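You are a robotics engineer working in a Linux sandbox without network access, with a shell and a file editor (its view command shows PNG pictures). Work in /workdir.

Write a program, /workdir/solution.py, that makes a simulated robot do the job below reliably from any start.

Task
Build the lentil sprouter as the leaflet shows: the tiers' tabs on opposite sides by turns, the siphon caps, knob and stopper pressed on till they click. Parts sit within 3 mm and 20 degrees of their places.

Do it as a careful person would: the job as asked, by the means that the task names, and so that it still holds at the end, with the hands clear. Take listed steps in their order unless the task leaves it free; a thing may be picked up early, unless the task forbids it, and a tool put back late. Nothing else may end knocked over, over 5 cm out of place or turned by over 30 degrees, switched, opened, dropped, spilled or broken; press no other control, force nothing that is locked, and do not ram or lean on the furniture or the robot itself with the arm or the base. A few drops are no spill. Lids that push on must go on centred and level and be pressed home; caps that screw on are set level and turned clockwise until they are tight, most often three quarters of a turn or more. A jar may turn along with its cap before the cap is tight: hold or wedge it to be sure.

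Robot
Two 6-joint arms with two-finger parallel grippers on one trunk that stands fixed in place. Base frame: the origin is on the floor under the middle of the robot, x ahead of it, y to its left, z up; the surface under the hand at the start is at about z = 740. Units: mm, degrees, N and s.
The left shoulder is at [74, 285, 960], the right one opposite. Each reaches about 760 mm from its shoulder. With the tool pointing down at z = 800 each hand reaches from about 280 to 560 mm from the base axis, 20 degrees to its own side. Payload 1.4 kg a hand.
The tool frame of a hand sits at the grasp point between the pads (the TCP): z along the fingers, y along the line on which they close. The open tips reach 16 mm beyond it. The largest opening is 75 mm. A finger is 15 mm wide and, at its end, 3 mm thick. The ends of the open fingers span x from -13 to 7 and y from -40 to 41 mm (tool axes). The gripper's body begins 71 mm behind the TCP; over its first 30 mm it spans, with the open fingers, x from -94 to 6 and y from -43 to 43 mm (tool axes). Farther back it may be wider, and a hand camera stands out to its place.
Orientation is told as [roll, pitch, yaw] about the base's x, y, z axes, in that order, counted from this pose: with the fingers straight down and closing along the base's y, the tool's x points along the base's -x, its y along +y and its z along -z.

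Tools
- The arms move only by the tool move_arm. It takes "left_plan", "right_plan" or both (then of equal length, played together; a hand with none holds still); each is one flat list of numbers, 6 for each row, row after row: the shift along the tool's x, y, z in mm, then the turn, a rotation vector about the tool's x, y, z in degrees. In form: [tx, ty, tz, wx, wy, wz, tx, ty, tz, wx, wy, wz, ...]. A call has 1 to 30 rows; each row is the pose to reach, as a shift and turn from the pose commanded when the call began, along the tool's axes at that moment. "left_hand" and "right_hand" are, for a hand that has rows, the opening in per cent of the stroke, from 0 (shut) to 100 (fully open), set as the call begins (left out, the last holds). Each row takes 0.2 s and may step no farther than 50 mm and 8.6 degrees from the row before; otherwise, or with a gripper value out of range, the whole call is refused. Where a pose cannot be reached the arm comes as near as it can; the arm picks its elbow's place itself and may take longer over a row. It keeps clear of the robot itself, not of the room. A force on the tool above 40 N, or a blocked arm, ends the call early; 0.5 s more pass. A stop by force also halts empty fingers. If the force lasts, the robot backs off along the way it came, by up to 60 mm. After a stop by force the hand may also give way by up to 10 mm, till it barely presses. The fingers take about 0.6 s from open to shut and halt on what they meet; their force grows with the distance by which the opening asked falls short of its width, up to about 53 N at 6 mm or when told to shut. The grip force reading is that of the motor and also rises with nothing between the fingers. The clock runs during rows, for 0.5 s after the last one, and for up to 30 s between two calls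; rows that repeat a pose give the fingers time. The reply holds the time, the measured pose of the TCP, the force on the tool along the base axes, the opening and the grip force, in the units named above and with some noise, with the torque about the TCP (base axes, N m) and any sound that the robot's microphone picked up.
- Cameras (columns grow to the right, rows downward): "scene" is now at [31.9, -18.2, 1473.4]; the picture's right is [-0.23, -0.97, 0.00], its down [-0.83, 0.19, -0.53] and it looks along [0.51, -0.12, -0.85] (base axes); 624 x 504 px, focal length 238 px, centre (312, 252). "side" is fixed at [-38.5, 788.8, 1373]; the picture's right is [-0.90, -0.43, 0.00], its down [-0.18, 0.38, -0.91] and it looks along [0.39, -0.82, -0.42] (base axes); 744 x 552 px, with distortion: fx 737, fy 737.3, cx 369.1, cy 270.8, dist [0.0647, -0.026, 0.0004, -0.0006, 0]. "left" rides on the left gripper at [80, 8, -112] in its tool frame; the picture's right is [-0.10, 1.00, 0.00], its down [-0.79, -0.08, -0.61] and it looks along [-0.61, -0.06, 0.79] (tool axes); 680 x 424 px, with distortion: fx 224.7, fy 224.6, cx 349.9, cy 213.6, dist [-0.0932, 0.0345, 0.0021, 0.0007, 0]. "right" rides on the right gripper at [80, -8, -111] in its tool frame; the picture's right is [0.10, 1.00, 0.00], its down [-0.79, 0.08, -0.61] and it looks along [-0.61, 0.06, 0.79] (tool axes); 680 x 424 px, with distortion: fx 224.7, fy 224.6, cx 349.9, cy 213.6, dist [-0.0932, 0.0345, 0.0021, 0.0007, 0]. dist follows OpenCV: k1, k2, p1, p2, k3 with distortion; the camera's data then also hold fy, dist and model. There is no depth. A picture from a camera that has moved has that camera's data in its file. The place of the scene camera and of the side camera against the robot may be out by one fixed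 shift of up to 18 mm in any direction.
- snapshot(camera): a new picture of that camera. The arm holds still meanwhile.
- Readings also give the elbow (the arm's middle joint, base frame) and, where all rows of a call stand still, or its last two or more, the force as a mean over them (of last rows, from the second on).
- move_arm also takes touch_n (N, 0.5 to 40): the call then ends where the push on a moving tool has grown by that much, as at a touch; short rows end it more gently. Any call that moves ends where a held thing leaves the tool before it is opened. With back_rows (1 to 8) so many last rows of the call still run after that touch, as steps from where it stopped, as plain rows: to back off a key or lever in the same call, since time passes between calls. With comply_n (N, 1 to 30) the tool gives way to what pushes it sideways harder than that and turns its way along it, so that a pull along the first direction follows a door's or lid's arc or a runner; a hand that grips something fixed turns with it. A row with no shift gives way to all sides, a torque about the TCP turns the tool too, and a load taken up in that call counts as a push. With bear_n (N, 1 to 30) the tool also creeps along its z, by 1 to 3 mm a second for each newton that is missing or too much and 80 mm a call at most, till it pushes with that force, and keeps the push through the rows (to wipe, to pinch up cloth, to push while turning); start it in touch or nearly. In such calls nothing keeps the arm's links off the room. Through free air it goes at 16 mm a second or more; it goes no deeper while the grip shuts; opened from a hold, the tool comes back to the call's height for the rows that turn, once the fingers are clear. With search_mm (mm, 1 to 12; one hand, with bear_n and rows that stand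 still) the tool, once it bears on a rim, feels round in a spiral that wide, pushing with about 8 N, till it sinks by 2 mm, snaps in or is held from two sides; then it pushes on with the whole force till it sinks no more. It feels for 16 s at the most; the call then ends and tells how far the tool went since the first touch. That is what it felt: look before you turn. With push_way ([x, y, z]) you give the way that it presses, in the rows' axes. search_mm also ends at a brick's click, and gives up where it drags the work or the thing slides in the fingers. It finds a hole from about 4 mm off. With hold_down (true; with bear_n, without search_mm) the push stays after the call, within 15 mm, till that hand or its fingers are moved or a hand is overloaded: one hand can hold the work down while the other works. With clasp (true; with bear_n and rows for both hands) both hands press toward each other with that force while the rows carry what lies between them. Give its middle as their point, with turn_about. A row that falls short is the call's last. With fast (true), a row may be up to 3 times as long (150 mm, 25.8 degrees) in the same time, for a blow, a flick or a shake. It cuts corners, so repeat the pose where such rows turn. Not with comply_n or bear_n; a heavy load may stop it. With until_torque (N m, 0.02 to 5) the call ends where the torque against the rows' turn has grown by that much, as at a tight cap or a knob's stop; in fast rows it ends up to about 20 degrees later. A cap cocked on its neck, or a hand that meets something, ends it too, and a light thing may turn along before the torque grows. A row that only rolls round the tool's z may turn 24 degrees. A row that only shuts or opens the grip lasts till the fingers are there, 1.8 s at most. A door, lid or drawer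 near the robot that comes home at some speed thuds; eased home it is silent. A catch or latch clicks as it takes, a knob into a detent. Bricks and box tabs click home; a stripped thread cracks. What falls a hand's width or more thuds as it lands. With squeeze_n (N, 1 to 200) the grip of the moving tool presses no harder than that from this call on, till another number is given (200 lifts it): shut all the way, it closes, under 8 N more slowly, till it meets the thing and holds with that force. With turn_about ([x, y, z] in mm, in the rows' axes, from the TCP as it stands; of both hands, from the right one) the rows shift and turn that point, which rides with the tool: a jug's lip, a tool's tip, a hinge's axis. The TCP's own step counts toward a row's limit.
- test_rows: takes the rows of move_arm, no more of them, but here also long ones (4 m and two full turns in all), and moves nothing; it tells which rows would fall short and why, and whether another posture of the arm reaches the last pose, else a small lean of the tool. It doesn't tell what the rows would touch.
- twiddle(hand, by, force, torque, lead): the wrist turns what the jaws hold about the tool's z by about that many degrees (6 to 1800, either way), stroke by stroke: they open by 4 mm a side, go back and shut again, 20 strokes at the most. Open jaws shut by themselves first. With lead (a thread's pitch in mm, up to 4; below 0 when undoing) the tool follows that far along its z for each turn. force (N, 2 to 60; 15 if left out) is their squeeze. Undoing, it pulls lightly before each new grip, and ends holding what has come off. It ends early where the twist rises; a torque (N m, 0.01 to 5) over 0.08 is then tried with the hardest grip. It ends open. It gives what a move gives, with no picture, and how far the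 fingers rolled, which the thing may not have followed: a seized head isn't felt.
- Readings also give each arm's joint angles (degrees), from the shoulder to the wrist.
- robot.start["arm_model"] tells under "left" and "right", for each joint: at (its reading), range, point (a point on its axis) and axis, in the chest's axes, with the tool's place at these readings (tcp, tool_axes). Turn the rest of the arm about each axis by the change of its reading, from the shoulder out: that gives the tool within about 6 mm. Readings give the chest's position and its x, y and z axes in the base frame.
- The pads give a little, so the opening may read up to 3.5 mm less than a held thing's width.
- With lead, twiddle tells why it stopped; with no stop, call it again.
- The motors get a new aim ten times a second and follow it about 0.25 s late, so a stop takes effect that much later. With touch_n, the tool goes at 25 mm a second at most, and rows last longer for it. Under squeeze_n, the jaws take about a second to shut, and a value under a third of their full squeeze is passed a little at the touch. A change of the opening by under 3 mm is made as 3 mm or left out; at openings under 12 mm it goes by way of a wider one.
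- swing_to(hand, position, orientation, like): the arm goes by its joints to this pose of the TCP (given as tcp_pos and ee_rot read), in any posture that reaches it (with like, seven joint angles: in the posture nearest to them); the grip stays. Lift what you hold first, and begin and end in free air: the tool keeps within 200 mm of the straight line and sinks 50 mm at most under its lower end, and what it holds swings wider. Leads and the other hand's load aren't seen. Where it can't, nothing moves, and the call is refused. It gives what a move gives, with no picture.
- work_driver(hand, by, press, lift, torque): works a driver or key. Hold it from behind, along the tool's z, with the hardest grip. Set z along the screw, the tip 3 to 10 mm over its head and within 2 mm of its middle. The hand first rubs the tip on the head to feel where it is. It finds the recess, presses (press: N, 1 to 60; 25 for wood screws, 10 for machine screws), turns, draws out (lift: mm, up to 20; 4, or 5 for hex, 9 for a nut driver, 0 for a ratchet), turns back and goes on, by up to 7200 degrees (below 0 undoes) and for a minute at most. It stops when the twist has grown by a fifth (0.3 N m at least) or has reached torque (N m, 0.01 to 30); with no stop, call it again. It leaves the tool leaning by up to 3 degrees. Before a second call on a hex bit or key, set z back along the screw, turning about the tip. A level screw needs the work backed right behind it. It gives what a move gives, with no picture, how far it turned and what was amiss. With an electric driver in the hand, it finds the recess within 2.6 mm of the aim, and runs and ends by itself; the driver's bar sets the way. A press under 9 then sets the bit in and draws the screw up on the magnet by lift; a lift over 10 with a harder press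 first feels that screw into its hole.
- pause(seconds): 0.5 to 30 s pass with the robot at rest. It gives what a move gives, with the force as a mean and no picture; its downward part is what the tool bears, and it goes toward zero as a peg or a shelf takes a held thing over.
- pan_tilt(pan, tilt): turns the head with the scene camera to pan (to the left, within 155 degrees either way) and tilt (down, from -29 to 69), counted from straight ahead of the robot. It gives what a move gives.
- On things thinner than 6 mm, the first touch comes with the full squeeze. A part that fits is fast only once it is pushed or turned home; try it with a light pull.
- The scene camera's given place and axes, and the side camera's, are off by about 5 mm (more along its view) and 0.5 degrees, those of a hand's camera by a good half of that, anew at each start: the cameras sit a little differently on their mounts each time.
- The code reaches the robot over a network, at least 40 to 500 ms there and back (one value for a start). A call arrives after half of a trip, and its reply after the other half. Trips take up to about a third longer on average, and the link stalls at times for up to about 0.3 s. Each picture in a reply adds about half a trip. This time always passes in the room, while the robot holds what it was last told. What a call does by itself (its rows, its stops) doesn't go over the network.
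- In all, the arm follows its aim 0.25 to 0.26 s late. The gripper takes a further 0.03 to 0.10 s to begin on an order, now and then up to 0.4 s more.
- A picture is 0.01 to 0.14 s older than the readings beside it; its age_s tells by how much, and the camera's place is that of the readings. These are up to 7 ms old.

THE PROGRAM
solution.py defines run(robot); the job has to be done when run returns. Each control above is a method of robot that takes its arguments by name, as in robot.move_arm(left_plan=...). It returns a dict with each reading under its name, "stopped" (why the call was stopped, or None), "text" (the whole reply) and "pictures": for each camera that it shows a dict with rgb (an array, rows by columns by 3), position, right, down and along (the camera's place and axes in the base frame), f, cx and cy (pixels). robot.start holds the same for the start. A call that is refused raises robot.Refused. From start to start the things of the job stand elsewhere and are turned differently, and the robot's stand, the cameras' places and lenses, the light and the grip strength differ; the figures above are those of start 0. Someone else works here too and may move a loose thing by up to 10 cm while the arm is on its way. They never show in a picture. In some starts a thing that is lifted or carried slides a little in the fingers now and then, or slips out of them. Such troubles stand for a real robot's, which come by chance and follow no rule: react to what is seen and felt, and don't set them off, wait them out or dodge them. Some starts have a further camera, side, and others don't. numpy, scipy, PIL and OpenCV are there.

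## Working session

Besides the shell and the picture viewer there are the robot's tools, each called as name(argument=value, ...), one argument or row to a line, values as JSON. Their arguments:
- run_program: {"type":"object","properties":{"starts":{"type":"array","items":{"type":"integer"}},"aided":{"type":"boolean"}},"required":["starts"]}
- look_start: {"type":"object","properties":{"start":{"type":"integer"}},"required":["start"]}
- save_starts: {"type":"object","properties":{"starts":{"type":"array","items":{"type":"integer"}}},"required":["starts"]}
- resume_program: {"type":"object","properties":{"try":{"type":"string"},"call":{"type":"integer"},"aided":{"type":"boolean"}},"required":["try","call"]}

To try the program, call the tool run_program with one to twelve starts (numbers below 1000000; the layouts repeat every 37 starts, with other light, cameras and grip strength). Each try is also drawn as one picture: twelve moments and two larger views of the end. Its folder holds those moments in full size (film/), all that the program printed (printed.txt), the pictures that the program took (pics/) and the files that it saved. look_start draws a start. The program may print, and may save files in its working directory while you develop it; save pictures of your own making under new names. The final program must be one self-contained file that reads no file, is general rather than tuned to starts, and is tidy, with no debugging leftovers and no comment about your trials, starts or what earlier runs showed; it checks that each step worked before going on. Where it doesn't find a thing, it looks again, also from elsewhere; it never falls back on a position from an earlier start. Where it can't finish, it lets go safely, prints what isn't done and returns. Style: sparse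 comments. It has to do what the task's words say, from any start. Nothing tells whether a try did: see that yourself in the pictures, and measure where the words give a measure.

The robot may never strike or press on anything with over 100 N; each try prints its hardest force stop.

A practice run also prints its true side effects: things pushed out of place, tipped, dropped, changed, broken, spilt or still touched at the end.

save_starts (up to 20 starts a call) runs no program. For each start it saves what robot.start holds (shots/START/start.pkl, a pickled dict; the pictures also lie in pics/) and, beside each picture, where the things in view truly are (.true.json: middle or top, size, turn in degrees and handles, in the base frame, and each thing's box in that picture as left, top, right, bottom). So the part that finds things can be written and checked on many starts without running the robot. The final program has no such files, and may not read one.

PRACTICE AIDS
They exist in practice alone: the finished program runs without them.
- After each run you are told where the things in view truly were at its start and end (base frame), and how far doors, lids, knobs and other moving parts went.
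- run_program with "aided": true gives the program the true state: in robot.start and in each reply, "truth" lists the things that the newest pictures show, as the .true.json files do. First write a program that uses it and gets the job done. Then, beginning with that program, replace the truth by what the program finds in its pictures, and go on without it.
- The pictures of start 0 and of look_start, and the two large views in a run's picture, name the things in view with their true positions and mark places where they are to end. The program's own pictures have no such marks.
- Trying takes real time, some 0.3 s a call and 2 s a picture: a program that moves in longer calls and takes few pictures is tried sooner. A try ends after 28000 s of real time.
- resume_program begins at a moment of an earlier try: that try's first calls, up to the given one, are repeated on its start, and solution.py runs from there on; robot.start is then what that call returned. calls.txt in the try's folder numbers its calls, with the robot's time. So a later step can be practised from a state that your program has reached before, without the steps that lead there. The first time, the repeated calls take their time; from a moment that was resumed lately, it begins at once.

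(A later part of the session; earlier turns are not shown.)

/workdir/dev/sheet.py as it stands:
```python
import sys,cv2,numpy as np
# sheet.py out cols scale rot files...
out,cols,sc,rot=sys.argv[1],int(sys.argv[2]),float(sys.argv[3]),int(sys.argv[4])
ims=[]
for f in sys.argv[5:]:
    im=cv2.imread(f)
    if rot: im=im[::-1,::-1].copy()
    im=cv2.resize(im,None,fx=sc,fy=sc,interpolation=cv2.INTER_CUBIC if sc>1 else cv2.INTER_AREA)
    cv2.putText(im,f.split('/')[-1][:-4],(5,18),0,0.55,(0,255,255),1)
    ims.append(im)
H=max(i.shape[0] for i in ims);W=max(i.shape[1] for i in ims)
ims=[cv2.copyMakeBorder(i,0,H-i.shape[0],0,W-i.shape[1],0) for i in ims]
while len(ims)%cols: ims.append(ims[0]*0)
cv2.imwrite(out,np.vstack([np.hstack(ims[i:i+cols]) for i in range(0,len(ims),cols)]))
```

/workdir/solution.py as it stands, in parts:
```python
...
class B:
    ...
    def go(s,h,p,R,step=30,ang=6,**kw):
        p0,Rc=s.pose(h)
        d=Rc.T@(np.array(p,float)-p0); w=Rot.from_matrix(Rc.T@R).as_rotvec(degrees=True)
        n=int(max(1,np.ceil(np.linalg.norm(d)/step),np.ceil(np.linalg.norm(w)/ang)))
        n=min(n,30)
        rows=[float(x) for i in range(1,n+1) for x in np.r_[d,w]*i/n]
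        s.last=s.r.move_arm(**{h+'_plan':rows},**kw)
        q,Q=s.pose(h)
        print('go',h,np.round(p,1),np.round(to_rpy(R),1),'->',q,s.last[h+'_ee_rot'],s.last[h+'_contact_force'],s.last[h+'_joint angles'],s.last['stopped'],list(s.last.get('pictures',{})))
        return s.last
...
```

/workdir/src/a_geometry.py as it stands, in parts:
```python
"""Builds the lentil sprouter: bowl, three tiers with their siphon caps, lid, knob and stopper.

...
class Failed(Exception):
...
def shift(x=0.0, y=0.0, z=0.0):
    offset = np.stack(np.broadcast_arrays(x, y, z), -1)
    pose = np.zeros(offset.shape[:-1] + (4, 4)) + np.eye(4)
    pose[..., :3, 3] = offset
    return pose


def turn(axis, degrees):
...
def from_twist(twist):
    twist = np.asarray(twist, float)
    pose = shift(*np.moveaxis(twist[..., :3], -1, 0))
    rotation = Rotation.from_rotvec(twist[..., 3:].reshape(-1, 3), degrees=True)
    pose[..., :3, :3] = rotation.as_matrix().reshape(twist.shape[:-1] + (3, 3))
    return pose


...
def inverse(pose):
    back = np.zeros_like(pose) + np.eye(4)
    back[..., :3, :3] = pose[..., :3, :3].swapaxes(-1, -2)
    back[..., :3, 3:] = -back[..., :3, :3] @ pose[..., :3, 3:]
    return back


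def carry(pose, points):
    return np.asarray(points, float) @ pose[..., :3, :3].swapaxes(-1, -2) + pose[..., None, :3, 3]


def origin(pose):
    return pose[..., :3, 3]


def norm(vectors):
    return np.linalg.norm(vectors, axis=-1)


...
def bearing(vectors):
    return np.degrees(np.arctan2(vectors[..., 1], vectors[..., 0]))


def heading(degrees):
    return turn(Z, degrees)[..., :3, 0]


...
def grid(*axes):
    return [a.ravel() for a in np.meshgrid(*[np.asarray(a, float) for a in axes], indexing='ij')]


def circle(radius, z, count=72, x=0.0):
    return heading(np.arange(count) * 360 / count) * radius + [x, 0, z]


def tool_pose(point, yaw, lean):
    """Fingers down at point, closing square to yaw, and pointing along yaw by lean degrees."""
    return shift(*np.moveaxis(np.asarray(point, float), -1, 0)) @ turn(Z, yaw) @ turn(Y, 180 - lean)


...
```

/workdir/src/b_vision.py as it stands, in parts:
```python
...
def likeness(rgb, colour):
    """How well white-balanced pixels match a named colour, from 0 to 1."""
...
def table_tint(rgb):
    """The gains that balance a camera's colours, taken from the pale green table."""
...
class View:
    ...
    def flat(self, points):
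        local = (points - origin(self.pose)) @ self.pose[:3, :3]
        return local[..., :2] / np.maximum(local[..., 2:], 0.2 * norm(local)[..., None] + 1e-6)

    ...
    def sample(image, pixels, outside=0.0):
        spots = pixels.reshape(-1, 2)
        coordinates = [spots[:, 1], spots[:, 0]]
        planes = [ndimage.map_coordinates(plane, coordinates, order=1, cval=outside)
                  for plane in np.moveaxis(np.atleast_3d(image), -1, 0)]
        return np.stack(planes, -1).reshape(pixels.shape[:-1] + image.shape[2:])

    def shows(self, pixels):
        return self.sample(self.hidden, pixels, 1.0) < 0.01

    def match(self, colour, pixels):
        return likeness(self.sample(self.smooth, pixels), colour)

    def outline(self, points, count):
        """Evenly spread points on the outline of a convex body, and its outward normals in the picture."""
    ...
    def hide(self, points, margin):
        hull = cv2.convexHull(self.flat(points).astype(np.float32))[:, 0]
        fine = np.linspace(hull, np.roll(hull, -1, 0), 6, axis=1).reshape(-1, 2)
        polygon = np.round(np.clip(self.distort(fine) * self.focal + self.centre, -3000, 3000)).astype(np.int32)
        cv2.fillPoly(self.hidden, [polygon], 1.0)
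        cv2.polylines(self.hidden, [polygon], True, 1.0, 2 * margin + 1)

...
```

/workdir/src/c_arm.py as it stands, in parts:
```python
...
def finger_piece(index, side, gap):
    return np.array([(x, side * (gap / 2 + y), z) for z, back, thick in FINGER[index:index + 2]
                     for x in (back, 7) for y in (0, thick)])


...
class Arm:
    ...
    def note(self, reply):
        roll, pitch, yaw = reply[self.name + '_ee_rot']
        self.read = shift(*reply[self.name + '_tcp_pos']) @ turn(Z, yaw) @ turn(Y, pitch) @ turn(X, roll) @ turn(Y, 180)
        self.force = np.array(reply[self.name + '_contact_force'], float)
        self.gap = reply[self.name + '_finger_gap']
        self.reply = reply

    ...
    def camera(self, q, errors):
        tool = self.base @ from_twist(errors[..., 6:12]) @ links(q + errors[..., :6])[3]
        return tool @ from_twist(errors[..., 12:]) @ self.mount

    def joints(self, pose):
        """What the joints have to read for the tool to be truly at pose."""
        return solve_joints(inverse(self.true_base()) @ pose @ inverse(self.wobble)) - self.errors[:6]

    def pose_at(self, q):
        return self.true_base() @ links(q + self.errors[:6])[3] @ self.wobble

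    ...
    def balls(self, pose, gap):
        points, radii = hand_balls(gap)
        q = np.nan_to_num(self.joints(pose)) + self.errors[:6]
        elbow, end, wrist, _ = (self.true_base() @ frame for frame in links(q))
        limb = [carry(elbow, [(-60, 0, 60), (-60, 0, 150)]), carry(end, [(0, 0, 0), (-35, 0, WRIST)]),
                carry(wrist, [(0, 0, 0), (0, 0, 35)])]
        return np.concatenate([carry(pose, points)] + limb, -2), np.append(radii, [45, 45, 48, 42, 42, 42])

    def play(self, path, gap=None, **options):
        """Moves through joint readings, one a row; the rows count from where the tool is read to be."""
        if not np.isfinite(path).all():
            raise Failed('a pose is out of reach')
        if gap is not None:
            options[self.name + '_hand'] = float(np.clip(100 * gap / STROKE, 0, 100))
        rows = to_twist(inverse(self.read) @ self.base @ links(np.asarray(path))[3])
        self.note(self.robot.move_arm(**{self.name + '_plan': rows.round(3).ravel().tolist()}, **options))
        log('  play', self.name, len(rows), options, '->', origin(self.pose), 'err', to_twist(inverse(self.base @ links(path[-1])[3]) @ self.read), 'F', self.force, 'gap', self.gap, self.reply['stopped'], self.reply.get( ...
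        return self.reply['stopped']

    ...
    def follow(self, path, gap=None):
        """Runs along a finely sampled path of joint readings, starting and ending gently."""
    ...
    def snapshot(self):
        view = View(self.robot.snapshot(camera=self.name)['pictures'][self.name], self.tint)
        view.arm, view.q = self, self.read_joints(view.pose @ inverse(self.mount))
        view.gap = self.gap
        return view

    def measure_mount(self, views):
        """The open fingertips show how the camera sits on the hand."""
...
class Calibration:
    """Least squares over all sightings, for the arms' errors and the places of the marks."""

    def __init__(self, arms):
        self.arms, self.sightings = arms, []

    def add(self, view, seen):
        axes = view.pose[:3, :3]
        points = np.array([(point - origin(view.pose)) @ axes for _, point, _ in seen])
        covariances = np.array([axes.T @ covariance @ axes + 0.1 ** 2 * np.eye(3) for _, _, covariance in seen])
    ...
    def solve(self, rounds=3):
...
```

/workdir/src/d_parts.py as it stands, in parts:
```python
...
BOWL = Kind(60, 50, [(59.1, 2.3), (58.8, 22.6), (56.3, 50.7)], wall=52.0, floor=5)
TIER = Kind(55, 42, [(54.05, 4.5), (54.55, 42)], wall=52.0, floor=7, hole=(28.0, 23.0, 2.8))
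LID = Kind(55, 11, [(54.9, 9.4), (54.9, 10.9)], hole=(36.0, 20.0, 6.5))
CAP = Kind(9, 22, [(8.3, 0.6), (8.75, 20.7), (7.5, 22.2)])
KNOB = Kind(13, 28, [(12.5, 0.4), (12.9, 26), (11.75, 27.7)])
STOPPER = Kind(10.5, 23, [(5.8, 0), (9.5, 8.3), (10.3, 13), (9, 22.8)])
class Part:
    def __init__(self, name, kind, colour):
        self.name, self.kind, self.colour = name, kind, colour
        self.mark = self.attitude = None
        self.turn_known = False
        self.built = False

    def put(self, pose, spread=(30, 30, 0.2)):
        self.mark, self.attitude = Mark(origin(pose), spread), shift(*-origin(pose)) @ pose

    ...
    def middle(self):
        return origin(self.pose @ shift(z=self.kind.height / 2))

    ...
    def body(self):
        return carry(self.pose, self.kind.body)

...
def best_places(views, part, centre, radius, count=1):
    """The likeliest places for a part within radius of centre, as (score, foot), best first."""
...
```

```bash
cd /workdir/src; cat > e_room.py <<'E'


# ---------------------------------------------------------------- the room

class Room:
    """The table, and how high things stand on it: space is free where a view shows the table through it."""

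    CELL = 6.0
    CORNER = np.array([-60.0, -780.0, TABLE])
    SHAPE = (180, 260, 60)

    def __init__(self):
        self.cells = self.CORNER + self.CELL * np.stack(np.mgrid[:self.SHAPE[0], :self.SHAPE[1], :1], -1)[:, :, 0]
        self.heights = np.full(self.SHAPE[:2], np.inf)
        self.depth = self.front = self.ends = self.field = None

    def carve(self, view, reach):
        table = cv2.erode((likeness(view.smooth, 'table') > 0.4).astype(np.float32), np.ones((2, 2))) * (1 - view.hidden)
        near = norm(self.cells - origin(view.pose)) < reach
        for height in (220, 170, 130, 100, 80, 60, 48, 36, 24, 12, 0):
            open_ = near & (self.heights > height)
            if TABLE + height < view.pose[2, 3] - 50:
                free = view.sample(table, view.pixels(self.cells[open_] + [0, 0, height])) > 0.6
                self.heights[open_] = np.where(free, height, self.heights[open_])

    def find_table(self):
        labels, count = ndimage.label(ndimage.binary_opening(self.heights == 0, iterations=2))
        bare = self.cells[(labels > 0) & (np.bincount(labels.ravel())[labels] > 250)]
        if len(bare) < 500:
            raise Failed('the table is not in sight')
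        depths = bare @ heading(np.arange(-70, 70.1, 0.5)).T
        fronts = np.percentile(depths, 0.2, axis=0)
        best = np.argmax((depths < fronts + 20).sum(0))
        self.depth, self.front = -70 + 0.5 * best, fronts[best]
        self.ends = np.percentile(bare @ heading(self.depth + 90), [0.1, 99.9])
        self.bare = bare
        log('table', self.depth, self.front, self.ends)  # dev

    def on_table(self, points, margin):
        along = points @ heading(self.depth + 90)
        return (points @ heading(self.depth) > self.front + margin) & (along > self.ends[0] + margin)

    def assume(self, height, back):
        """Before the table has been looked over: things of this height, up to the depth back."""
        depth = self.cells @ heading(self.depth)
        self.build(np.where(depth < back, height, np.inf))

    def update(self, parts):
        for part in parts:
            if part.mark:
                near = norm((self.cells - part.middle)[..., :2]) < part.kind.radius + (28 if part.kind.big else 16)
                self.heights[near & self.on_table(self.cells, 0)] = 0
        self.build(self.heights)

    def build(self, heights):
        along = self.cells @ heading(self.depth + 90)
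        heights = np.where(self.cells @ heading(self.depth) < self.front + 15, 0, heights)
        heights = np.where(along < self.ends[0] + 20, 0, heights)
        heights = ndimage.grey_opening(np.minimum(heights, 1000), (2, 2))
        solid = heights[..., None] > self.CELL * np.arange(self.SHAPE[2])
        self.field = (ndimage.distance_transform_edt(~solid) * self.CELL - self.CELL).astype(np.float32)

    def distance(self, points):
        """From points to the wall at the table's right end and to all that is not a part."""
        index = np.moveaxis((points - self.CORNER) / self.CELL, -1, 0)
        clutter = ndimage.map_coordinates(self.field, index, order=1, mode='nearest')
        return np.minimum(clutter, points @ heading(self.depth + 90) - self.ends[0])
E
cat > f_eyes.py <<'E'


# ---------------------------------------------------------------- moving about and looking

class Workcell:
    def __init__(self, robot):
        self.robot = robot
        self.arms = [Arm(robot, 'right'), Arm(robot, 'left')]
        self.calibration = Calibration(self.arms)
        self.room = Room()
        self.bowl, self.lid = Part('bowl', BOWL, 'white'), Part('lid', LID, 'white')
        self.tiers = [Part(colour + ' tier', TIER, colour) for colour in ('green', 'yellow', 'orange')]
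        self.caps = [Part('siphon cap', CAP, 'red') for _ in range(3)]
        self.knob, self.stopper = Part('knob', KNOB, 'wood'), Part('stopper', STOPPER, 'blue')
        self.parts = [self.bowl, *self.tiers, self.lid, *self.caps, self.knob, self.stopper]
        self.stack = [self.bowl]

    def standing(self):
        return [part for part in self.parts if part.mark]

    def clearance(self, arm, poses, gap, ignore=(), load=None):
        """The least room round the hand and its load at each pose; the table counts as farther than it is."""
        points, radii = arm.balls(poses, gap)
        if load is not None:
            points = np.concatenate([points, carry(poses, load)], -2)
            radii = np.append(radii, np.zeros(len(load)))
        room = np.minimum(self.room.distance(points), points[..., 2] - TABLE + np.where(radii < 2, 8, 3))
        for part in self.standing():
            near = norm(points - part.middle) < part.kind.radius + 110
            if part not in ignore and near.any():
                room[near] = np.minimum(room[near], part.distance(points[near]))
        for other in self.arms:
            if other is not arm:
                centres, sizes = other.balls(other.pose, other.gap)
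                for centre, size in zip(centres[-30::2], sizes[-30::2]):
                    room = np.minimum(room, norm(points - centre) - size - 40)
        return (room - radii).min(-1)

    def travel(self, arm, goal, gap=None):
        """Takes the hand to goal by the roomiest of several ways, and settles nothing."""
        arm.wobble = np.eye(4)
        load = carry(arm.grip, arm.held.kind.body[::4]) if arm.held else None
        for _ in range(3):
            start, end = arm.q, arm.joints(goal)
            if not np.isfinite(end).all():
                raise Failed('a pose is out of reach')
            best = (np.inf, 0, None)
            for route in self.routes(arm, start, end):
                path = np.vstack([np.linspace(a, b, 16, endpoint=False) for a, b in zip(route, route[1:])] + [end])
                poses = arm.pose_at(path)
                room = self.clearance(arm, poses, max(arm.gap, gap or 0), load=load)
                length = np.append(0, np.cumsum(norm(np.diff(origin(poses), axis=0)) + np.abs(np.diff(path, axis=0)).max(1)))
                wanted = np.minimum(np.minimum(room[0] + length / 3, room[-1] + (length[-1] - length) / 3), 25)
                lack = max((wanted - room).max(), 0)
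                cost = length[-1] + 40 * lack + 1000 * (room.min() < min(room[0], room[-1], 4) - 1)
                if cost < best[0]:
                    best = (cost, room.min() - min(room[0], room[-1], 4), path)
                if lack < 3:
                    break
            log('travel', arm.name, origin(goal), end, 'cost %.0f room %.0f' % best[:2], len(best[2]))  # dev
            if best[1] < -4:
                raise Failed('there is no free way for the hand')
            if arm.follow(best[2], gap):
                return
            arm.go(shift(z=20) @ arm.pose) if arm.room(shift(z=20) @ arm.pose) > 0 else None
        raise Failed('the arm is held up on its way')

    @staticmethod
    def routes(arm, start, end):
        def raised(q, by, back):
            pose = arm.pose_at(q)
            for more in (0, 25, 50, 80):
                moved = shift(*(-(back + more) * heading(q[0]) + [0, 0, by])) @ pose
                if arm.room(moved) > 0:
                    return arm.joints(moved)
            return q + [0, -by / 6, 0, 0, 0, 0]

        yield [start, end]
        for by, back in ((30, 0), (70, 0), (120, 0), (70, 70), (190, 0), (150, 90)):
            yield [start, raised((start + end) / 2, by, back), end]
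            yield [start, raised(start, by, back), end]
            yield [start, raised(end, by, back), end]
            yield [start, raised(start, by, back), raised(end, by, back), end]
        for reach in (230, 320):
            high = [arm.joints(tool_pose(origin(arm.base) + reach * heading(q[0]) + [0, 0, 70], q[0] - q[5], 10))
                    for q in (start, end)]
            yield [start, raised(start, 40, 0), *high, raised(end, 40, 0), end]

    def park(self, arm):
        yaws = arm.side * np.arange(0, 61, 10.0)
        poses = tool_pose(origin(arm.base) + 170 * heading(yaws) + [0, 0, 60], yaws, 0)
        room = np.minimum(self.clearance(arm, poses, STROKE), 70) + np.abs(yaws) / 20
        self.travel(arm, poses[np.argmax(room)], None if arm.held else STROKE)

    def cover(self, view, part=None):
        """Marks what the hand, its load and the parts in front of part hide in a view."""
        view.hidden[:] = 0
        arm = getattr(view, 'arm', None)
        if arm:
            tool = view.pose @ inverse(from_twist(arm.errors[12:]) @ arm.mount)
            pieces = [finger_piece(k, side, view.gap) for k in range(4) for side in (-1, 1)]
            pieces += [np.column_stack(grid((-94, 7), (-45, 45), (-66, -100))),
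                       np.column_stack(grid((-70, -14), (-30, 30), (-90, -150)))]
            if arm.held and arm.held is not part:
                pieces.append(carry(arm.grip, arm.held.kind.body))
            for piece in pieces:
                view.hide(carry(tool, piece), 4 if arm.calibrated else 10)
        if part is None or not part.mark:
            return
        eye = origin(view.pose)
        for other in self.standing():
            beneath = other in self.stack and part.built
            if other is not part and not beneath and norm(other.middle - eye) < norm(part.middle - eye):
                view.hide(other.body(), 3)
            if other.kind is TIER and other.turn_known and (other is part or not beneath):
                view.hide(carry(other.pose, TAB), 2)

    def sight(self, view, part):
        """Measures a part in a view and notices if it has been moved; gives a sighting or None."""
        distance = norm(part.middle - origin(view.pose))
        if distance > (620 if part.kind.big else 400) or norm(view.flat(part.middle)) > 1.6:
            return None
        self.cover(view, part)
        shown = view.shows(view.pixels(view.outline(part.body(), 40)[0])).mean()
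        if shown < 0.4:
            return None
        rough = not view.arm.calibrated
        fit = None if rough else Fit(view, [part.body()], part.colour, [5, 5, 3], count=160 if part.kind.big else 48)
        start = np.zeros(3)
        if (rough or fit.quality < 0.55) and not part.built:
            others = [other.middle for other in self.standing() if other.colour == part.colour and other is not part]
            foot = np.append(part.middle[:2], TABLE)
            places = [place for score, place in best_places([view], part, foot, 70 if rough else 130, 4)
                      if score > 0.55 and all(norm((place - other)[:2]) > part.kind.radius + 4 for other in others)]
            if places:
                start = places[0] - foot
                fit = Fit(view, [part.body() + start], part.colour, [12, 12, 12 if rough else 2], (10, 7, 4, 2.5, 2.5))
        if fit is None:
            return None
        log('    sight %-12s d %.0f shown %.2f q %.2f' % (part.name, distance, fit.shown, fit.quality), start + fit.shift)  # dev
        if fit.quality < 0.55 or fit.shown < 0.35:
            if shown > 0.8 and not rough and self.bare_at(view, part.middle, 0.5 * part.kind.radius) > 0.8:
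                log('    LOST', part.name)  # dev
                part.mark = None
            return None
        point = part.mark.point + start + fit.free_shift
        miss = point - part.mark.point
        if not rough and miss @ np.linalg.solve(fit.covariance + (2 + distance / 100) ** 2 * np.eye(3), miss) > 9:
            log('    MOVED', part.name, miss)  # dev
            part.put(shift(*(start + fit.shift) * [1, 1, 0]) @ part.pose)
            part.turn_known = False
        part.seen = view
        return part.mark, point, fit.covariance

    @staticmethod
    def bare_at(view, centre, radius):
        pixels = view.pixels(centre + np.vstack([circle(radius * share, 0, 16) for share in (0.3, 0.65, 1)]))
        return (view.match('table', pixels) > 0.4).mean()

    def look(self, arm):
        view = arm.snapshot()
        view.pose = arm.camera(view.q, arm.errors)
        arm.wobble = np.eye(4)
        self.measure(view)
        return view

    def measure(self, view):
        arm = view.arm
        parts = [part for part in self.standing() if part not in self.stack[:-1] and (part.kind.big or arm.calibrated)
                 and not (part.built and part.kind is CAP)]
        seen = [sighting for sighting in (self.sight(view, part) for part in parts) if sighting]
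        if seen:
            self.calibration.add(view, seen)
            self.calibration.solve()
            wobble = from_twist(view.sighting['wobble'])
            view.pose = arm.camera(view.q, arm.errors) @ wobble
            mount = from_twist(arm.errors[12:]) @ arm.mount
            arm.wobble = mount @ wobble @ inverse(mount)
            log('  look', arm.name, len(seen), 'wobble', view.sighting['wobble'], 'miss', view.sighting['miss'])  # dev
        self.cover(view)

    def scene(self):
        picture = self.robot.snapshot(camera='scene')['pictures']['scene']
        return View(picture, table_tint(picture['rgb']))

    def get_bearings(self):
        """Finds the table and the big parts from the head, with the arms out of the way."""
        picture = self.robot.start['pictures']['scene']
        self.room.carve(View(picture, table_tint(picture['rgb'])), 1300)
        self.room.find_table()
        self.room.assume(100, self.room.front + 350)
        for arm in self.arms:
            self.park(arm)
        pan, tilt = self.robot.start['head pan, tilt']
        for aside in (0, 20, -20):
            if aside:
                self.robot.pan_tilt(pan=pan + aside, tilt=tilt)
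            view = self.scene()
            self.room.carve(view, 1300)
            self.room.find_table()
            self.find([view], self.parts[:5])
            if all(part.mark for part in self.parts[:5]):
                break
        if not self.bowl.mark:
            raise Failed('the bowl is not in sight')
        self.room.assume(100, self.bowl.middle @ heading(self.room.depth) + 120)

    def find(self, views, parts):
        """Looks all over the table for those of the parts whose place is not known."""
        centre = heading(self.room.depth) * (self.room.front + 200) + heading(self.room.depth + 90) * (self.room.ends[0] + 330)
        for part in parts:
            if part.mark:
                continue
            for score, foot in best_places(views, part, centre + [0, 0, TABLE], 480, 6):
                taken = any(norm((foot - other.middle)[:2]) < other.kind.radius + part.kind.radius - 4 for other in self.standing())
                log('  find', part.name, '%.2f' % score, foot, taken)  # dev
                if score > 0.5 and not taken and self.room.on_table(foot, -15):
                    part.put(shift(*foot))
                    part.turn_known = False
                    break

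    def viewpoints(self, arm, target, distances, aims=(14,)):
        """Tool poses whose camera has target in the clear, with their distance, steepness and room."""
        towards = bearing(target - origin(arm.base))
        swing, lean, distance, aim = grid(np.arange(-90, 91, 15), np.arange(-20, 46, 10), distances, aims)
        ahead = distance[:, None] * turn(Y, -aim)[:, :3, 2] + origin(arm.mount) * [1, 0, 1]
        poses = tool_pose(target, towards + swing, lean) @ shift(*-ahead.T)
        keep = arm.room(poses) > 4
        poses = poses[keep]
        room = self.clearance(arm, poses, STROKE) if len(poses) else np.zeros(0)
        return poses, distance[keep], 90 - np.abs(lean + aim)[keep], swing[keep], room

    def survey(self, arm):
        """Pictures from several sides, which calibrate the arm and show what stands where."""
        big = [part for part in self.standing() if part.kind.big]
        targets = sorted((part.middle for part in big), key=lambda point: bearing(point - origin(arm.base)))
        views = []
        for target, wish in zip(targets + targets[-2::-2], (20, -25, 35, -35, 0, 60, -60)):
            poses, distance, steep, swing, room = self.viewpoints(arm, target, (300, 360, 430, 500, 570), (14, 0))
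            merit = np.minimum(room, 50) * 3 - distance / 5 + np.minimum(steep, 65) - np.abs(swing - wish)
            if len(poses) and room[np.argmax(merit)] > 30:
                self.travel(arm, poses[np.argmax(merit)], STROKE)
                views.append(self.look(arm))
        if not arm.calibrated:
            if not arm.measure_mount(views):
                raise Failed('the fingertips cannot be made out')
            self.calibration.solve(6)
            arm.calibrated = True
            for _ in range(2):
                self.review(views)
        return views

    def review(self, views):
        """Measures earlier views anew with what is known by now."""
        for view in views:
            stale = getattr(view, 'sighting', None)
            self.calibration.sightings = [other for other in self.calibration.sightings if other is not stale]
            view.pose = view.arm.camera(view.q, view.arm.errors)
            self.measure(view)
E
sed -i 's/^STOPPER = .*/&\nTAB = np.column_stack(grid((54, 76), (-6, 6), (15, 42)))/' d_parts.py
sed -i 's/self.mark = self.attitude = None/self.mark = self.attitude = self.seen = None/' d_parts.py
cd ../dev; cat > mk.py <<'E'
# mk.py main.py [final] : builds ../solution.py
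import glob,sys,re
src=''.join(open(f).read() for f in sorted(glob.glob('/workdir/src/[a-y]_*.py')))
src+=open('/workdir/dev/hooks.py').read()+open(sys.argv[1]).read()
open('/workdir/solution.py','w').write(src)
E
cat > hooks.py <<'E'


# dev hooks
import pickle, sys, time, traceback
np.set_printoptions(precision=2, suppress=True, linewidth=220)
_LOG = [None]; _T = [0.0, 0]
def log(*a):
    print('%3d %6.1f' % (_T[1], _T[0]), *a, file=_LOG[0], flush=True)
class Spy:
    def __init__(s, robot):
        s.r = robot; s.start = robot.start; s.Refused = robot.Refused; s.calls = []; s.truth = robot.start.get('truth')
        _LOG[0] = open('out.txt', 'w')
    def __getattr__(s, name):
        def call(**kw):
            r = getattr(s.r, name)(**kw); _T[1] += 1; _T[0] = r.get('time_s', _T[0])
            if r.get('truth') is not None: s.truth = r['truth']
            s.calls.append((name, kw, {k: (v if k != 'pictures' else {c: {a: b for a, b in p.items() if a != 'rgb'} for c, p in v.items()}) for k, v in r.items()}))
            return r
        return call
    def save(s):
        pickle.dump(({k: v for k, v in s.start.items() if k != 'pictures'}, s.calls), open('calls.pkl', 'wb'))
def save_state(cell, tag):
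    robot = cell.robot; cell.robot = None; seen = [p.seen for p in cell.parts]; field = cell.room.field; cell.room.field = None
    for a in cell.arms: a.robot = None
    for p in cell.parts: p.seen = None
    class P(pickle.Pickler):
        def persistent_id(s, o): return o.__name__ if isinstance(o, type) and o.__name__ in globals() and globals()[o.__name__] is o and o.__module__ == Part.__module__ else next((k for k in ('BOWL','TIER','LID','CAP','KNOB','STOPPER') if globals()[k] is o), None)
    with open('state_%03d_%s.pkl' % (_T[1], tag), 'wb') as f: P(f).dump(cell)
    cell.robot = robot; cell.room.field = field
    for a in cell.arms: a.robot = robot
    for p, s in zip(cell.parts, seen): p.seen = s
def load_state(path, robot=None):
    class U(pickle.Unpickler):
        def persistent_load(s, k): return globals()[k]
    cell = U(open(path, 'rb')).load(); cell.robot = robot; cell.room.build(cell.room.heights)
    _T[1] = int(path.split('state_')[1][:3])
    for a in cell.arms:
        a.robot = robot
        if robot and a.name + '_tcp_pos' in robot.start: a.note(robot.start)
    return cell
def dev_run(robot, main):
    spy = Spy(robot); t = time.process_time()
    try: main(spy)
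    except Exception: print(traceback.format_exc()[-900:]); log(traceback.format_exc())
    spy.save(); print('calls', _T[1], 'time', _T[0], 'cpu', round(time.process_time() - t))
E
cat > x1.py <<'E'
def main(robot):
    c = Workcell(robot)
    c.get_bearings()
    arm = min(c.arms, key=lambda a: norm(c.bowl.middle - origin(a.base)))
    views = c.survey(arm)
    c.find(views, c.parts)
    c.review(views)
    c.room.heights[:] = np.inf
    for v in views: c.room.carve(v, 800)
    c.room.find_table(); c.room.update(c.parts)
    for p in c.parts: log(p.name, p.mark and p.mark.point)
    log(arm.errors)
    save_state(c, 'survey')
def run(robot): dev_run(robot, main)
E
python mk.py x1.py
```

```text
(no output)
```

run_program(
  starts=[3,7],
)

```text
start 3: the program ran to its end; ended at 34 s after 18 calls; force stops 0; side effects: none; picture: runs/008_start3/film.png
truly, at the start (base frame, mm): sprouter catch bowl middle [508.0, -189.0, 765.0], turned -89.0 degrees; green sprouting tier middle [540.0, -360.0, 761.0], turned -9.0 degrees; yellow sprouting tier middle [367.0, 39.0, 761.0], turned 49.0 degrees; orange sprouting tier middle [533.0, -13.0, 761.0], turned 29.0 degrees; sprouter lid middle [366.0, -381.0, 752.0], turned -69.0 degrees; siphon cap middle [368.0, -132.0, 749.0], turned -97.0 degrees; siphon cap middle [341.0, -223.0, 749.0], turned -52.0 degrees; siphon cap middle [436.0, -291.0, 751.0], turned -102.0 degrees; wooden lid knob middle [287.0, -79.0, 754.0], turned 59.0 degrees; filler stopper middle [285.0, -168.0, 752.0], turned 62.0 degrees; vent cap middle [307.0, 188.0, 748.0], turned -89.0 degrees; stuffer crosshead middle [402.0, 250.0, 751.0], turned -85.0 degrees; hand wheel middle [497.0, 186.0, 752.0], turned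 -89.0 degrees; wing nut middle [310.0, 328.0, 750.0], turned -59.0 degrees; stuffer piston middle [541.0, 282.0, 822.0], turned -149.0 degrees; wing nut middle [309.0, 413.0, 750.0], turned -119.0 degrees
truly, at the end (base frame, mm): sprouter catch bowl middle [508.0, -189.0, 765.0], turned -89.0 degrees; green sprouting tier middle [540.0, -360.0, 761.0], turned -9.0 degrees; yellow sprouting tier middle [367.0, 39.0, 761.0], turned 49.0 degrees; orange sprouting tier middle [533.0, -13.0, 761.0], turned 29.0 degrees; sprouter lid middle [366.0, -381.0, 752.0], turned -69.0 degrees; siphon cap middle [368.0, -132.0, 749.0], turned -97.0 degrees; siphon cap middle [341.0, -223.0, 749.0], turned -52.0 degrees; siphon cap middle [436.0, -291.0, 751.0], turned -102.0 degrees; wooden lid knob middle [287.0, -79.0, 754.0], turned 59.0 degrees; filler stopper middle [285.0, -168.0, 752.0], turned 62.0 degrees; leaflet middle [757.0, -185.0, 873.0], turned -89.0 degrees; wing nut middle [309.0, 413.0, 750.0], turned -119.0 degrees; wing nut middle [310.0, 328.0, 750.0], turned -59.0 degrees; stuffing nozzle middle [339.0, 514.0, 751.0], turned -89.0 degrees; vent cap middle [307.0, 188.0, 748.0], turned -89.0 degrees; piston seal middle [401.0, 640.0, 745.0], turned -89.0 degrees
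calls 18 time 33.5 cpu 6

start 7: the program ran to its end; ended at 36 s after 17 calls; force stops 0; side effects: none; picture: runs/008_start7/film.png
truly, at the start (base frame, mm): sprouter catch bowl middle [543.0, 176.0, 765.0], turned -44.0 degrees; green sprouting tier middle [686.0, 61.0, 761.0], turned 10.0 degrees; yellow sprouting tier middle [294.0, 239.0, 761.0], turned 101.0 degrees; orange sprouting tier middle [440.0, 317.0, 761.0], turned 56.0 degrees; sprouter lid middle [592.0, -120.0, 752.0], turned -26.0 degrees; siphon cap middle [394.0, 118.0, 749.0], turned -26.0 degrees; siphon cap middle [446.0, 77.0, 751.0], turned -37.0 degrees; siphon cap middle [565.0, 62.0, 749.0], turned 52.0 degrees; wooden lid knob middle [363.0, 66.0, 754.0], turned -16.0 degrees; filler stopper middle [488.0, 29.0, 752.0], turned -84.0 degrees; hand wheel middle [270.0, 433.0, 752.0], turned -44.0 degrees; stuffer crosshead middle [157.0, 410.0, 751.0], turned -40.0 degrees; stuffer piston middle [234.0, 532.0, 822.0], turned -104.0 degrees
truly, at the end (base frame, mm): sprouter catch bowl middle [543.0, 176.0, 765.0], turned -44.0 degrees; green sprouting tier middle [686.0, 61.0, 761.0], turned 10.0 degrees; yellow sprouting tier middle [294.0, 239.0, 761.0], turned 101.0 degrees; orange sprouting tier middle [440.0, 317.0, 761.0], turned 56.0 degrees; sprouter lid middle [592.0, -120.0, 752.0], turned -26.0 degrees; siphon cap middle [394.0, 118.0, 749.0], turned -26.0 degrees; siphon cap middle [446.0, 77.0, 751.0], turned -37.0 degrees; siphon cap middle [565.0, 62.0, 749.0], turned 52.0 degrees; wooden lid knob middle [363.0, 66.0, 754.0], turned -16.0 degrees; filler stopper middle [488.0, 29.0, 752.0], turned -84.0 degrees; leaflet middle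 [716.0, 354.0, 873.0], turned -44.0 degrees
calls 17 time 35.2 cpu 6
```

```bash
cd /workdir; grep -v "  play" runs/008_start3/out.txt | cut -c1-200 | awk 'NR<60 || NR>130' | head -120; tail -13 runs/008_start7/out.txt
```

```text
  0    0.0 table 1.0 254.9212368722914 [-514.92  503.4 ]
  0    0.0 travel right [ 227.42 -329.52 1020.  ] [-10.   -12.04 106.14  85.89  90.     0.  ] cost 149 room 98 17
  1    2.3 travel left [ 145.    447.22 1020.  ] [ 60.   -12.04 106.14  85.89  90.     0.  ] cost 645 room 103 17
  3    6.9 table 1.0 255.58439595538516 [-517.69  632.21]
  3    6.9   find bowl 1.00 [ 518.79 -191.71  740.  ] False
  3    6.9   find green tier 1.00 [ 542.79 -367.71  740.  ] False
  3    6.9   find yellow tier 0.83 [370.79  32.29 740.  ] False
  3    6.9   find orange tier 0.75 [538.79 -15.71 740.  ] False
  3    6.9   find lid 0.77 [ 370.79 -387.71  740.  ] False
  3    6.9 travel right [ 409.37 -388.22  921.46] [-11.95  40.41  65.68  83.72  91.93 -11.03] cost 275 room 53 17
  5   10.2     sight bowl         d 384 shown 0.58 q 0.89 [ -9.83  -5.18 -10.13]
  5   10.2     sight green tier   d 344 shown 0.90 q 0.94 [-10.     1.04  -5.81]
  5   10.2     sight yellow tier  d 512 shown 0.58 q 0.94 [-10.16 -10.04 -17.86]
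  5   10.2     sight orange tier  d 509 shown 0.89 q 0.94 [-13.17  -8.96 -17.13]
  5   10.2     sight lid          d 300 shown 1.00 q 1.00 [-3.44 -2.34 -3.64]
  5   10.2   look right 5 wobble [-0.01  0.01 -0.01 -0.    0.01  0.  ] miss [-1.28  0.13 -1.91  0.01  0.03  0.46  0.37 -0.11  0.3   0.4   0.03  0.4   0.   -0.01  0.01]
  5   10.2 travel right [ 492.55 -346.4   932.68] [-4.63 27.97 81.12 51.77 98.   16.52] cost 125 room 46 17
  7   12.8     sight bowl         d 304 shown 0.72 q 0.72 [5.38 2.27 6.8 ]
  7   12.8     sight green tier   d 297 shown 1.00 q 0.97 [4.71 2.88 6.56]
  7   12.8   look right 2 wobble [-0.13 -0.51 -0.1   0.13 -0.05  0.01] miss [-0.1   0.04 -0.08  0.04  0.28 -0.35]
  7   12.8 travel right [ 500.48 -208.96  968.6 ] [  9.63  25.38  77.49  50.78  75.53 -30.56] cost 194 room 45 17
  9   16.5     sight bowl         d 295 shown 0.70 q 0.99 [0.01 4.95 3.43]
  9   16.5     sight yellow tier  d 426 shown 1.00 q 0.95 [-1.35  3.06  4.14]
  9   16.5     sight orange tier  d 401 shown 1.00 q 0.97 [-1.88  3.4   6.57]
  9   16.5   look right 3 wobble [-0.4  -0.55  0.1   0.16 -0.14  0.09] miss [-0.01  0.61 -0.64 -0.28 -0.11 -0.17 -0.61  1.14 -2.1 ]
  9   16.5 travel right [513.64 -16.02 964.6 ] [ 36.22  51.5   35.49  66.14 107.5   31.31] cost 261 room 29 17
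 11   19.2     sight orange tier  d 293 shown 0.64 q 0.95 [ 4.01 -2.98  5.83]
 11   19.2   look right 1 wobble [ 0.2  -0.3   0.03  0.05  0.04  0.03] miss [-0.01  0.4  -0.45]
 11   19.2 travel right [354.45  14.81 939.55] [48.27 37.67 60.93 69.18 91.37  0.7 ] cost 193 room 51 17
 13   22.3     sight bowl         d 367 shown 0.49 q 0.98 [-2.13  1.25 -6.92]
 13   22.3     sight yellow tier  d 297 shown 1.00 q 0.97 [-3.59  1.04 -1.3 ]
 13   22.3     sight orange tier  d 362 shown 0.88 q 0.96 [-3.13  1.13 -4.11]
 13   22.3   look right 3 wobble [-0.28  0.61 -0.17 -0.07 -0.15 -0.06] miss [-1.11 -0.78  1.19  0.04 -0.05 -0.14 -0.2  -0.01  0.31]
 13   22.3 travel right [ 514.41 -111.35 1003.1 ] [ 15.9   36.47  54.56  64.9   56.93 -53.19] cost 269 room 48 17
 15   25.2     sight yellow tier  d 407 shown 1.00 q 0.94 [-0.27  3.47  0.57]
 15   25.2     sight orange tier  d 355 shown 0.85 q 0.93 [-0.21  2.81  2.23]
 15   25.2   look right 2 wobble [-0.26 -0.33 -0.51  0.16 -0.07  0.03] miss [-0.13 -0.1  -0.05  0.12  0.51 -0.3 ]
 15   25.2 travel right [ 505.79 -276.21 1003.1 ] [ 13.22  35.01  55.81  79.5  130.18  77.59] cost 306 room 34 17
 18   33.5     sight green tier   d 353 shown 0.80 q 0.93 [ 2.29 -3.68  1.94]
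 18   33.5   look right 1 wobble [ 0.06 -0.39 -0.46  0.18  0.01  0.01] miss [-0.02 -0.27  0.48]
 18   33.5 mount right [[-2.23 -0.35 -0.51]
 [-2.3  -0.25 -0.28]
 [-2.38 -0.29 -0.16]
 [-2.33 -0.28 -0.38]
 [-2.39 -0.29 -0.36]
 [-2.3  -0.35 -0.35]
 [-2.37 -0.26 -0.28]]
 18   33.5     sight bowl         d 386 shown 0.65 q 0.92 [-2.91 -2.48  0.75]
 18   33.5     sight green tier   d 343 shown 1.00 q 0.93 [-2.06 -1.02 -2.5 ]
 18   33.5     sight yellow tier  d 515 shown 0.59 q 0.93 [-1.76 -0.81  0.  ]
 18   33.5     sight orange tier  d 507 shown 1.00 q 0.96 [-2.07 -1.25 -1.05]
 18   33.5     sight lid          d 305 shown 1.00 q 1.00 [-2.82 -0.11  1.64]
 18   33.5   look right 5 wobble [ 0.43  0.55  0.42 -0.36  0.02 -0.11] miss [-1.59  0.06 -2.19 -0.1  -0.1   1.88 -0.59  0.4  -0.8  -0.17 -0.21  0.08  0.04  0.89 -1.74]
 18   33.5     sight bowl         d 300 shown 0.72 q 0.78 [ 0.89  0.19 -0.23]
 18   33.5     sight green tier   d 293 shown 1.00 q 0.97 [1.14 0.67 0.07]
 18   33.5   look right 2 wobble [-0.41  0.06 -0.58  0.07 -0.03 -0.01] miss [ 0.11 -0.15  0.16  0.12  0.1  -0.16]
 18   33.5     sight bowl         d 295 shown 0.70 q 0.99 [0.42 1.   1.05]
 18   33.5     sight yellow tier  d 425 shown 1.00 q 0.96 [ 0.01  2.35 -1.3 ]
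 18   33.5     sight orange tier  d 398 shown 1.00 q 0.96 [ 0.77  2.14 -0.46]
 18   33.5 table 0.0 252.0 [-504.  672.]
 18   33.5 bowl [ 504.22 -191.65  739.99]
 18   33.5 green tier [ 524.54 -362.29  739.97]
 18   33.5 yellow tier [359.74  29.66 739.99]
 18   33.5 orange tier [523.23 -21.08 740.02]
 18   33.5 lid [ 358.75 -382.12  740.03]
 18   33.5 siphon cap [ 431.85 -292.06  740.  ]
 18   33.5 siphon cap [393.79 292.79 740.  ]
 18   33.5 siphon cap [411.29 295.29 740.  ]
 18   33.5 knob [283.79 -79.71 740.  ]
 18   33.5 stopper [311.29 175.29 740.  ]
 18   33.5 [-1.02 -0.1   0.98  1.86 -2.16 -0.47  5.04 -0.23 -5.18 -0.76 -1.28 -0.16  2.41  0.24 -0.83  0.17  0.08  0.06]
 17   35.2   look left 2 wobble [-0.47 -0.17  0.3   0.   -0.07 -0.01] miss [ 0.17 -0.25  0.2   0.38  0.65 -0.8 ]
 17   35.2 table 44.5 254.81658683540317 [-579.33  255.62]
 17   35.2 bowl [548.42 167.96 740.06]
 17   35.2 green tier [680.27  49.52 739.92]
 17   35.2 yellow tier [302.4  226.01 740.03]
 17   35.2 orange tier [443.   302.69 740.  ]
 17   35.2 lid [ 592.17 -128.31  740.06]
 17   35.2 siphon cap [450.52  71.48 739.99]
 17   35.2 siphon cap [398.26 113.82 740.  ]
 17   35.2 siphon cap [565.08  50.77 740.  ]
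 17   35.2 knob [367.46  61.36 739.95]
 17   35.2 stopper [491.76  21.15 740.  ]
 17   35.2 [-1.17  1.29 -1.08 -0.83 -1.59  1.53 -1.43 -1.37 -5.21 -0.04 -1.51 -0.19 -2.64 -0.12  3.32  0.17  0.23  0.09]
```

```bash
cd /workdir; python dev/sheet.py dev/a.png 3 0.8 1 runs/008_start3/pics/0[01][1-9]_right.png runs/008_start3/pics/010_right.png runs/008_start3/pics/003_scene.png 2>&1 | tail -1; ls runs/008_start3/pics/*.png
```

```text
TypeError: 'NoneType' object is not subscriptable
runs/008_start3/pics/000_left.png
runs/008_start3/pics/000_right.png
runs/008_start3/pics/000_scene.png
runs/008_start3/pics/000_side.png
runs/008_start3/pics/004_scene.png
runs/008_start3/pics/006_right.png
runs/008_start3/pics/009_right.png
runs/008_start3/pics/011_right.png
runs/008_start3/pics/014_right.png
runs/008_start3/pics/016_right.png
runs/008_start3/pics/019_right.png
runs/008_start3/pics/023_right.png
```

```bash
cd /workdir; python dev/sheet.py dev/a.png 3 0.75 1 runs/008_start3/pics/0{06,09,11,14,16,19,23}_right.png runs/008_start3/pics/004_scene.png; cat runs/008_start3/calls.txt | cut -c1-150 | head -30
```

```text
1 2.3 s move_arm
2 6.9 s move_arm
3 6.9 s snapshot
4 10.2 s move_arm
5 10.2 s snapshot
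6 12.8 s move_arm
7 12.8 s snapshot
8 16.5 s move_arm
9 16.5 s snapshot
10 19.2 s move_arm
11 19.2 s snapshot
12 22.3 s move_arm
13 22.3 s snapshot
14 25.2 s move_arm
15 25.3 s snapshot
16 29.5 s move_arm
17 33.5 s move_arm
18 33.5 s snapshot
```

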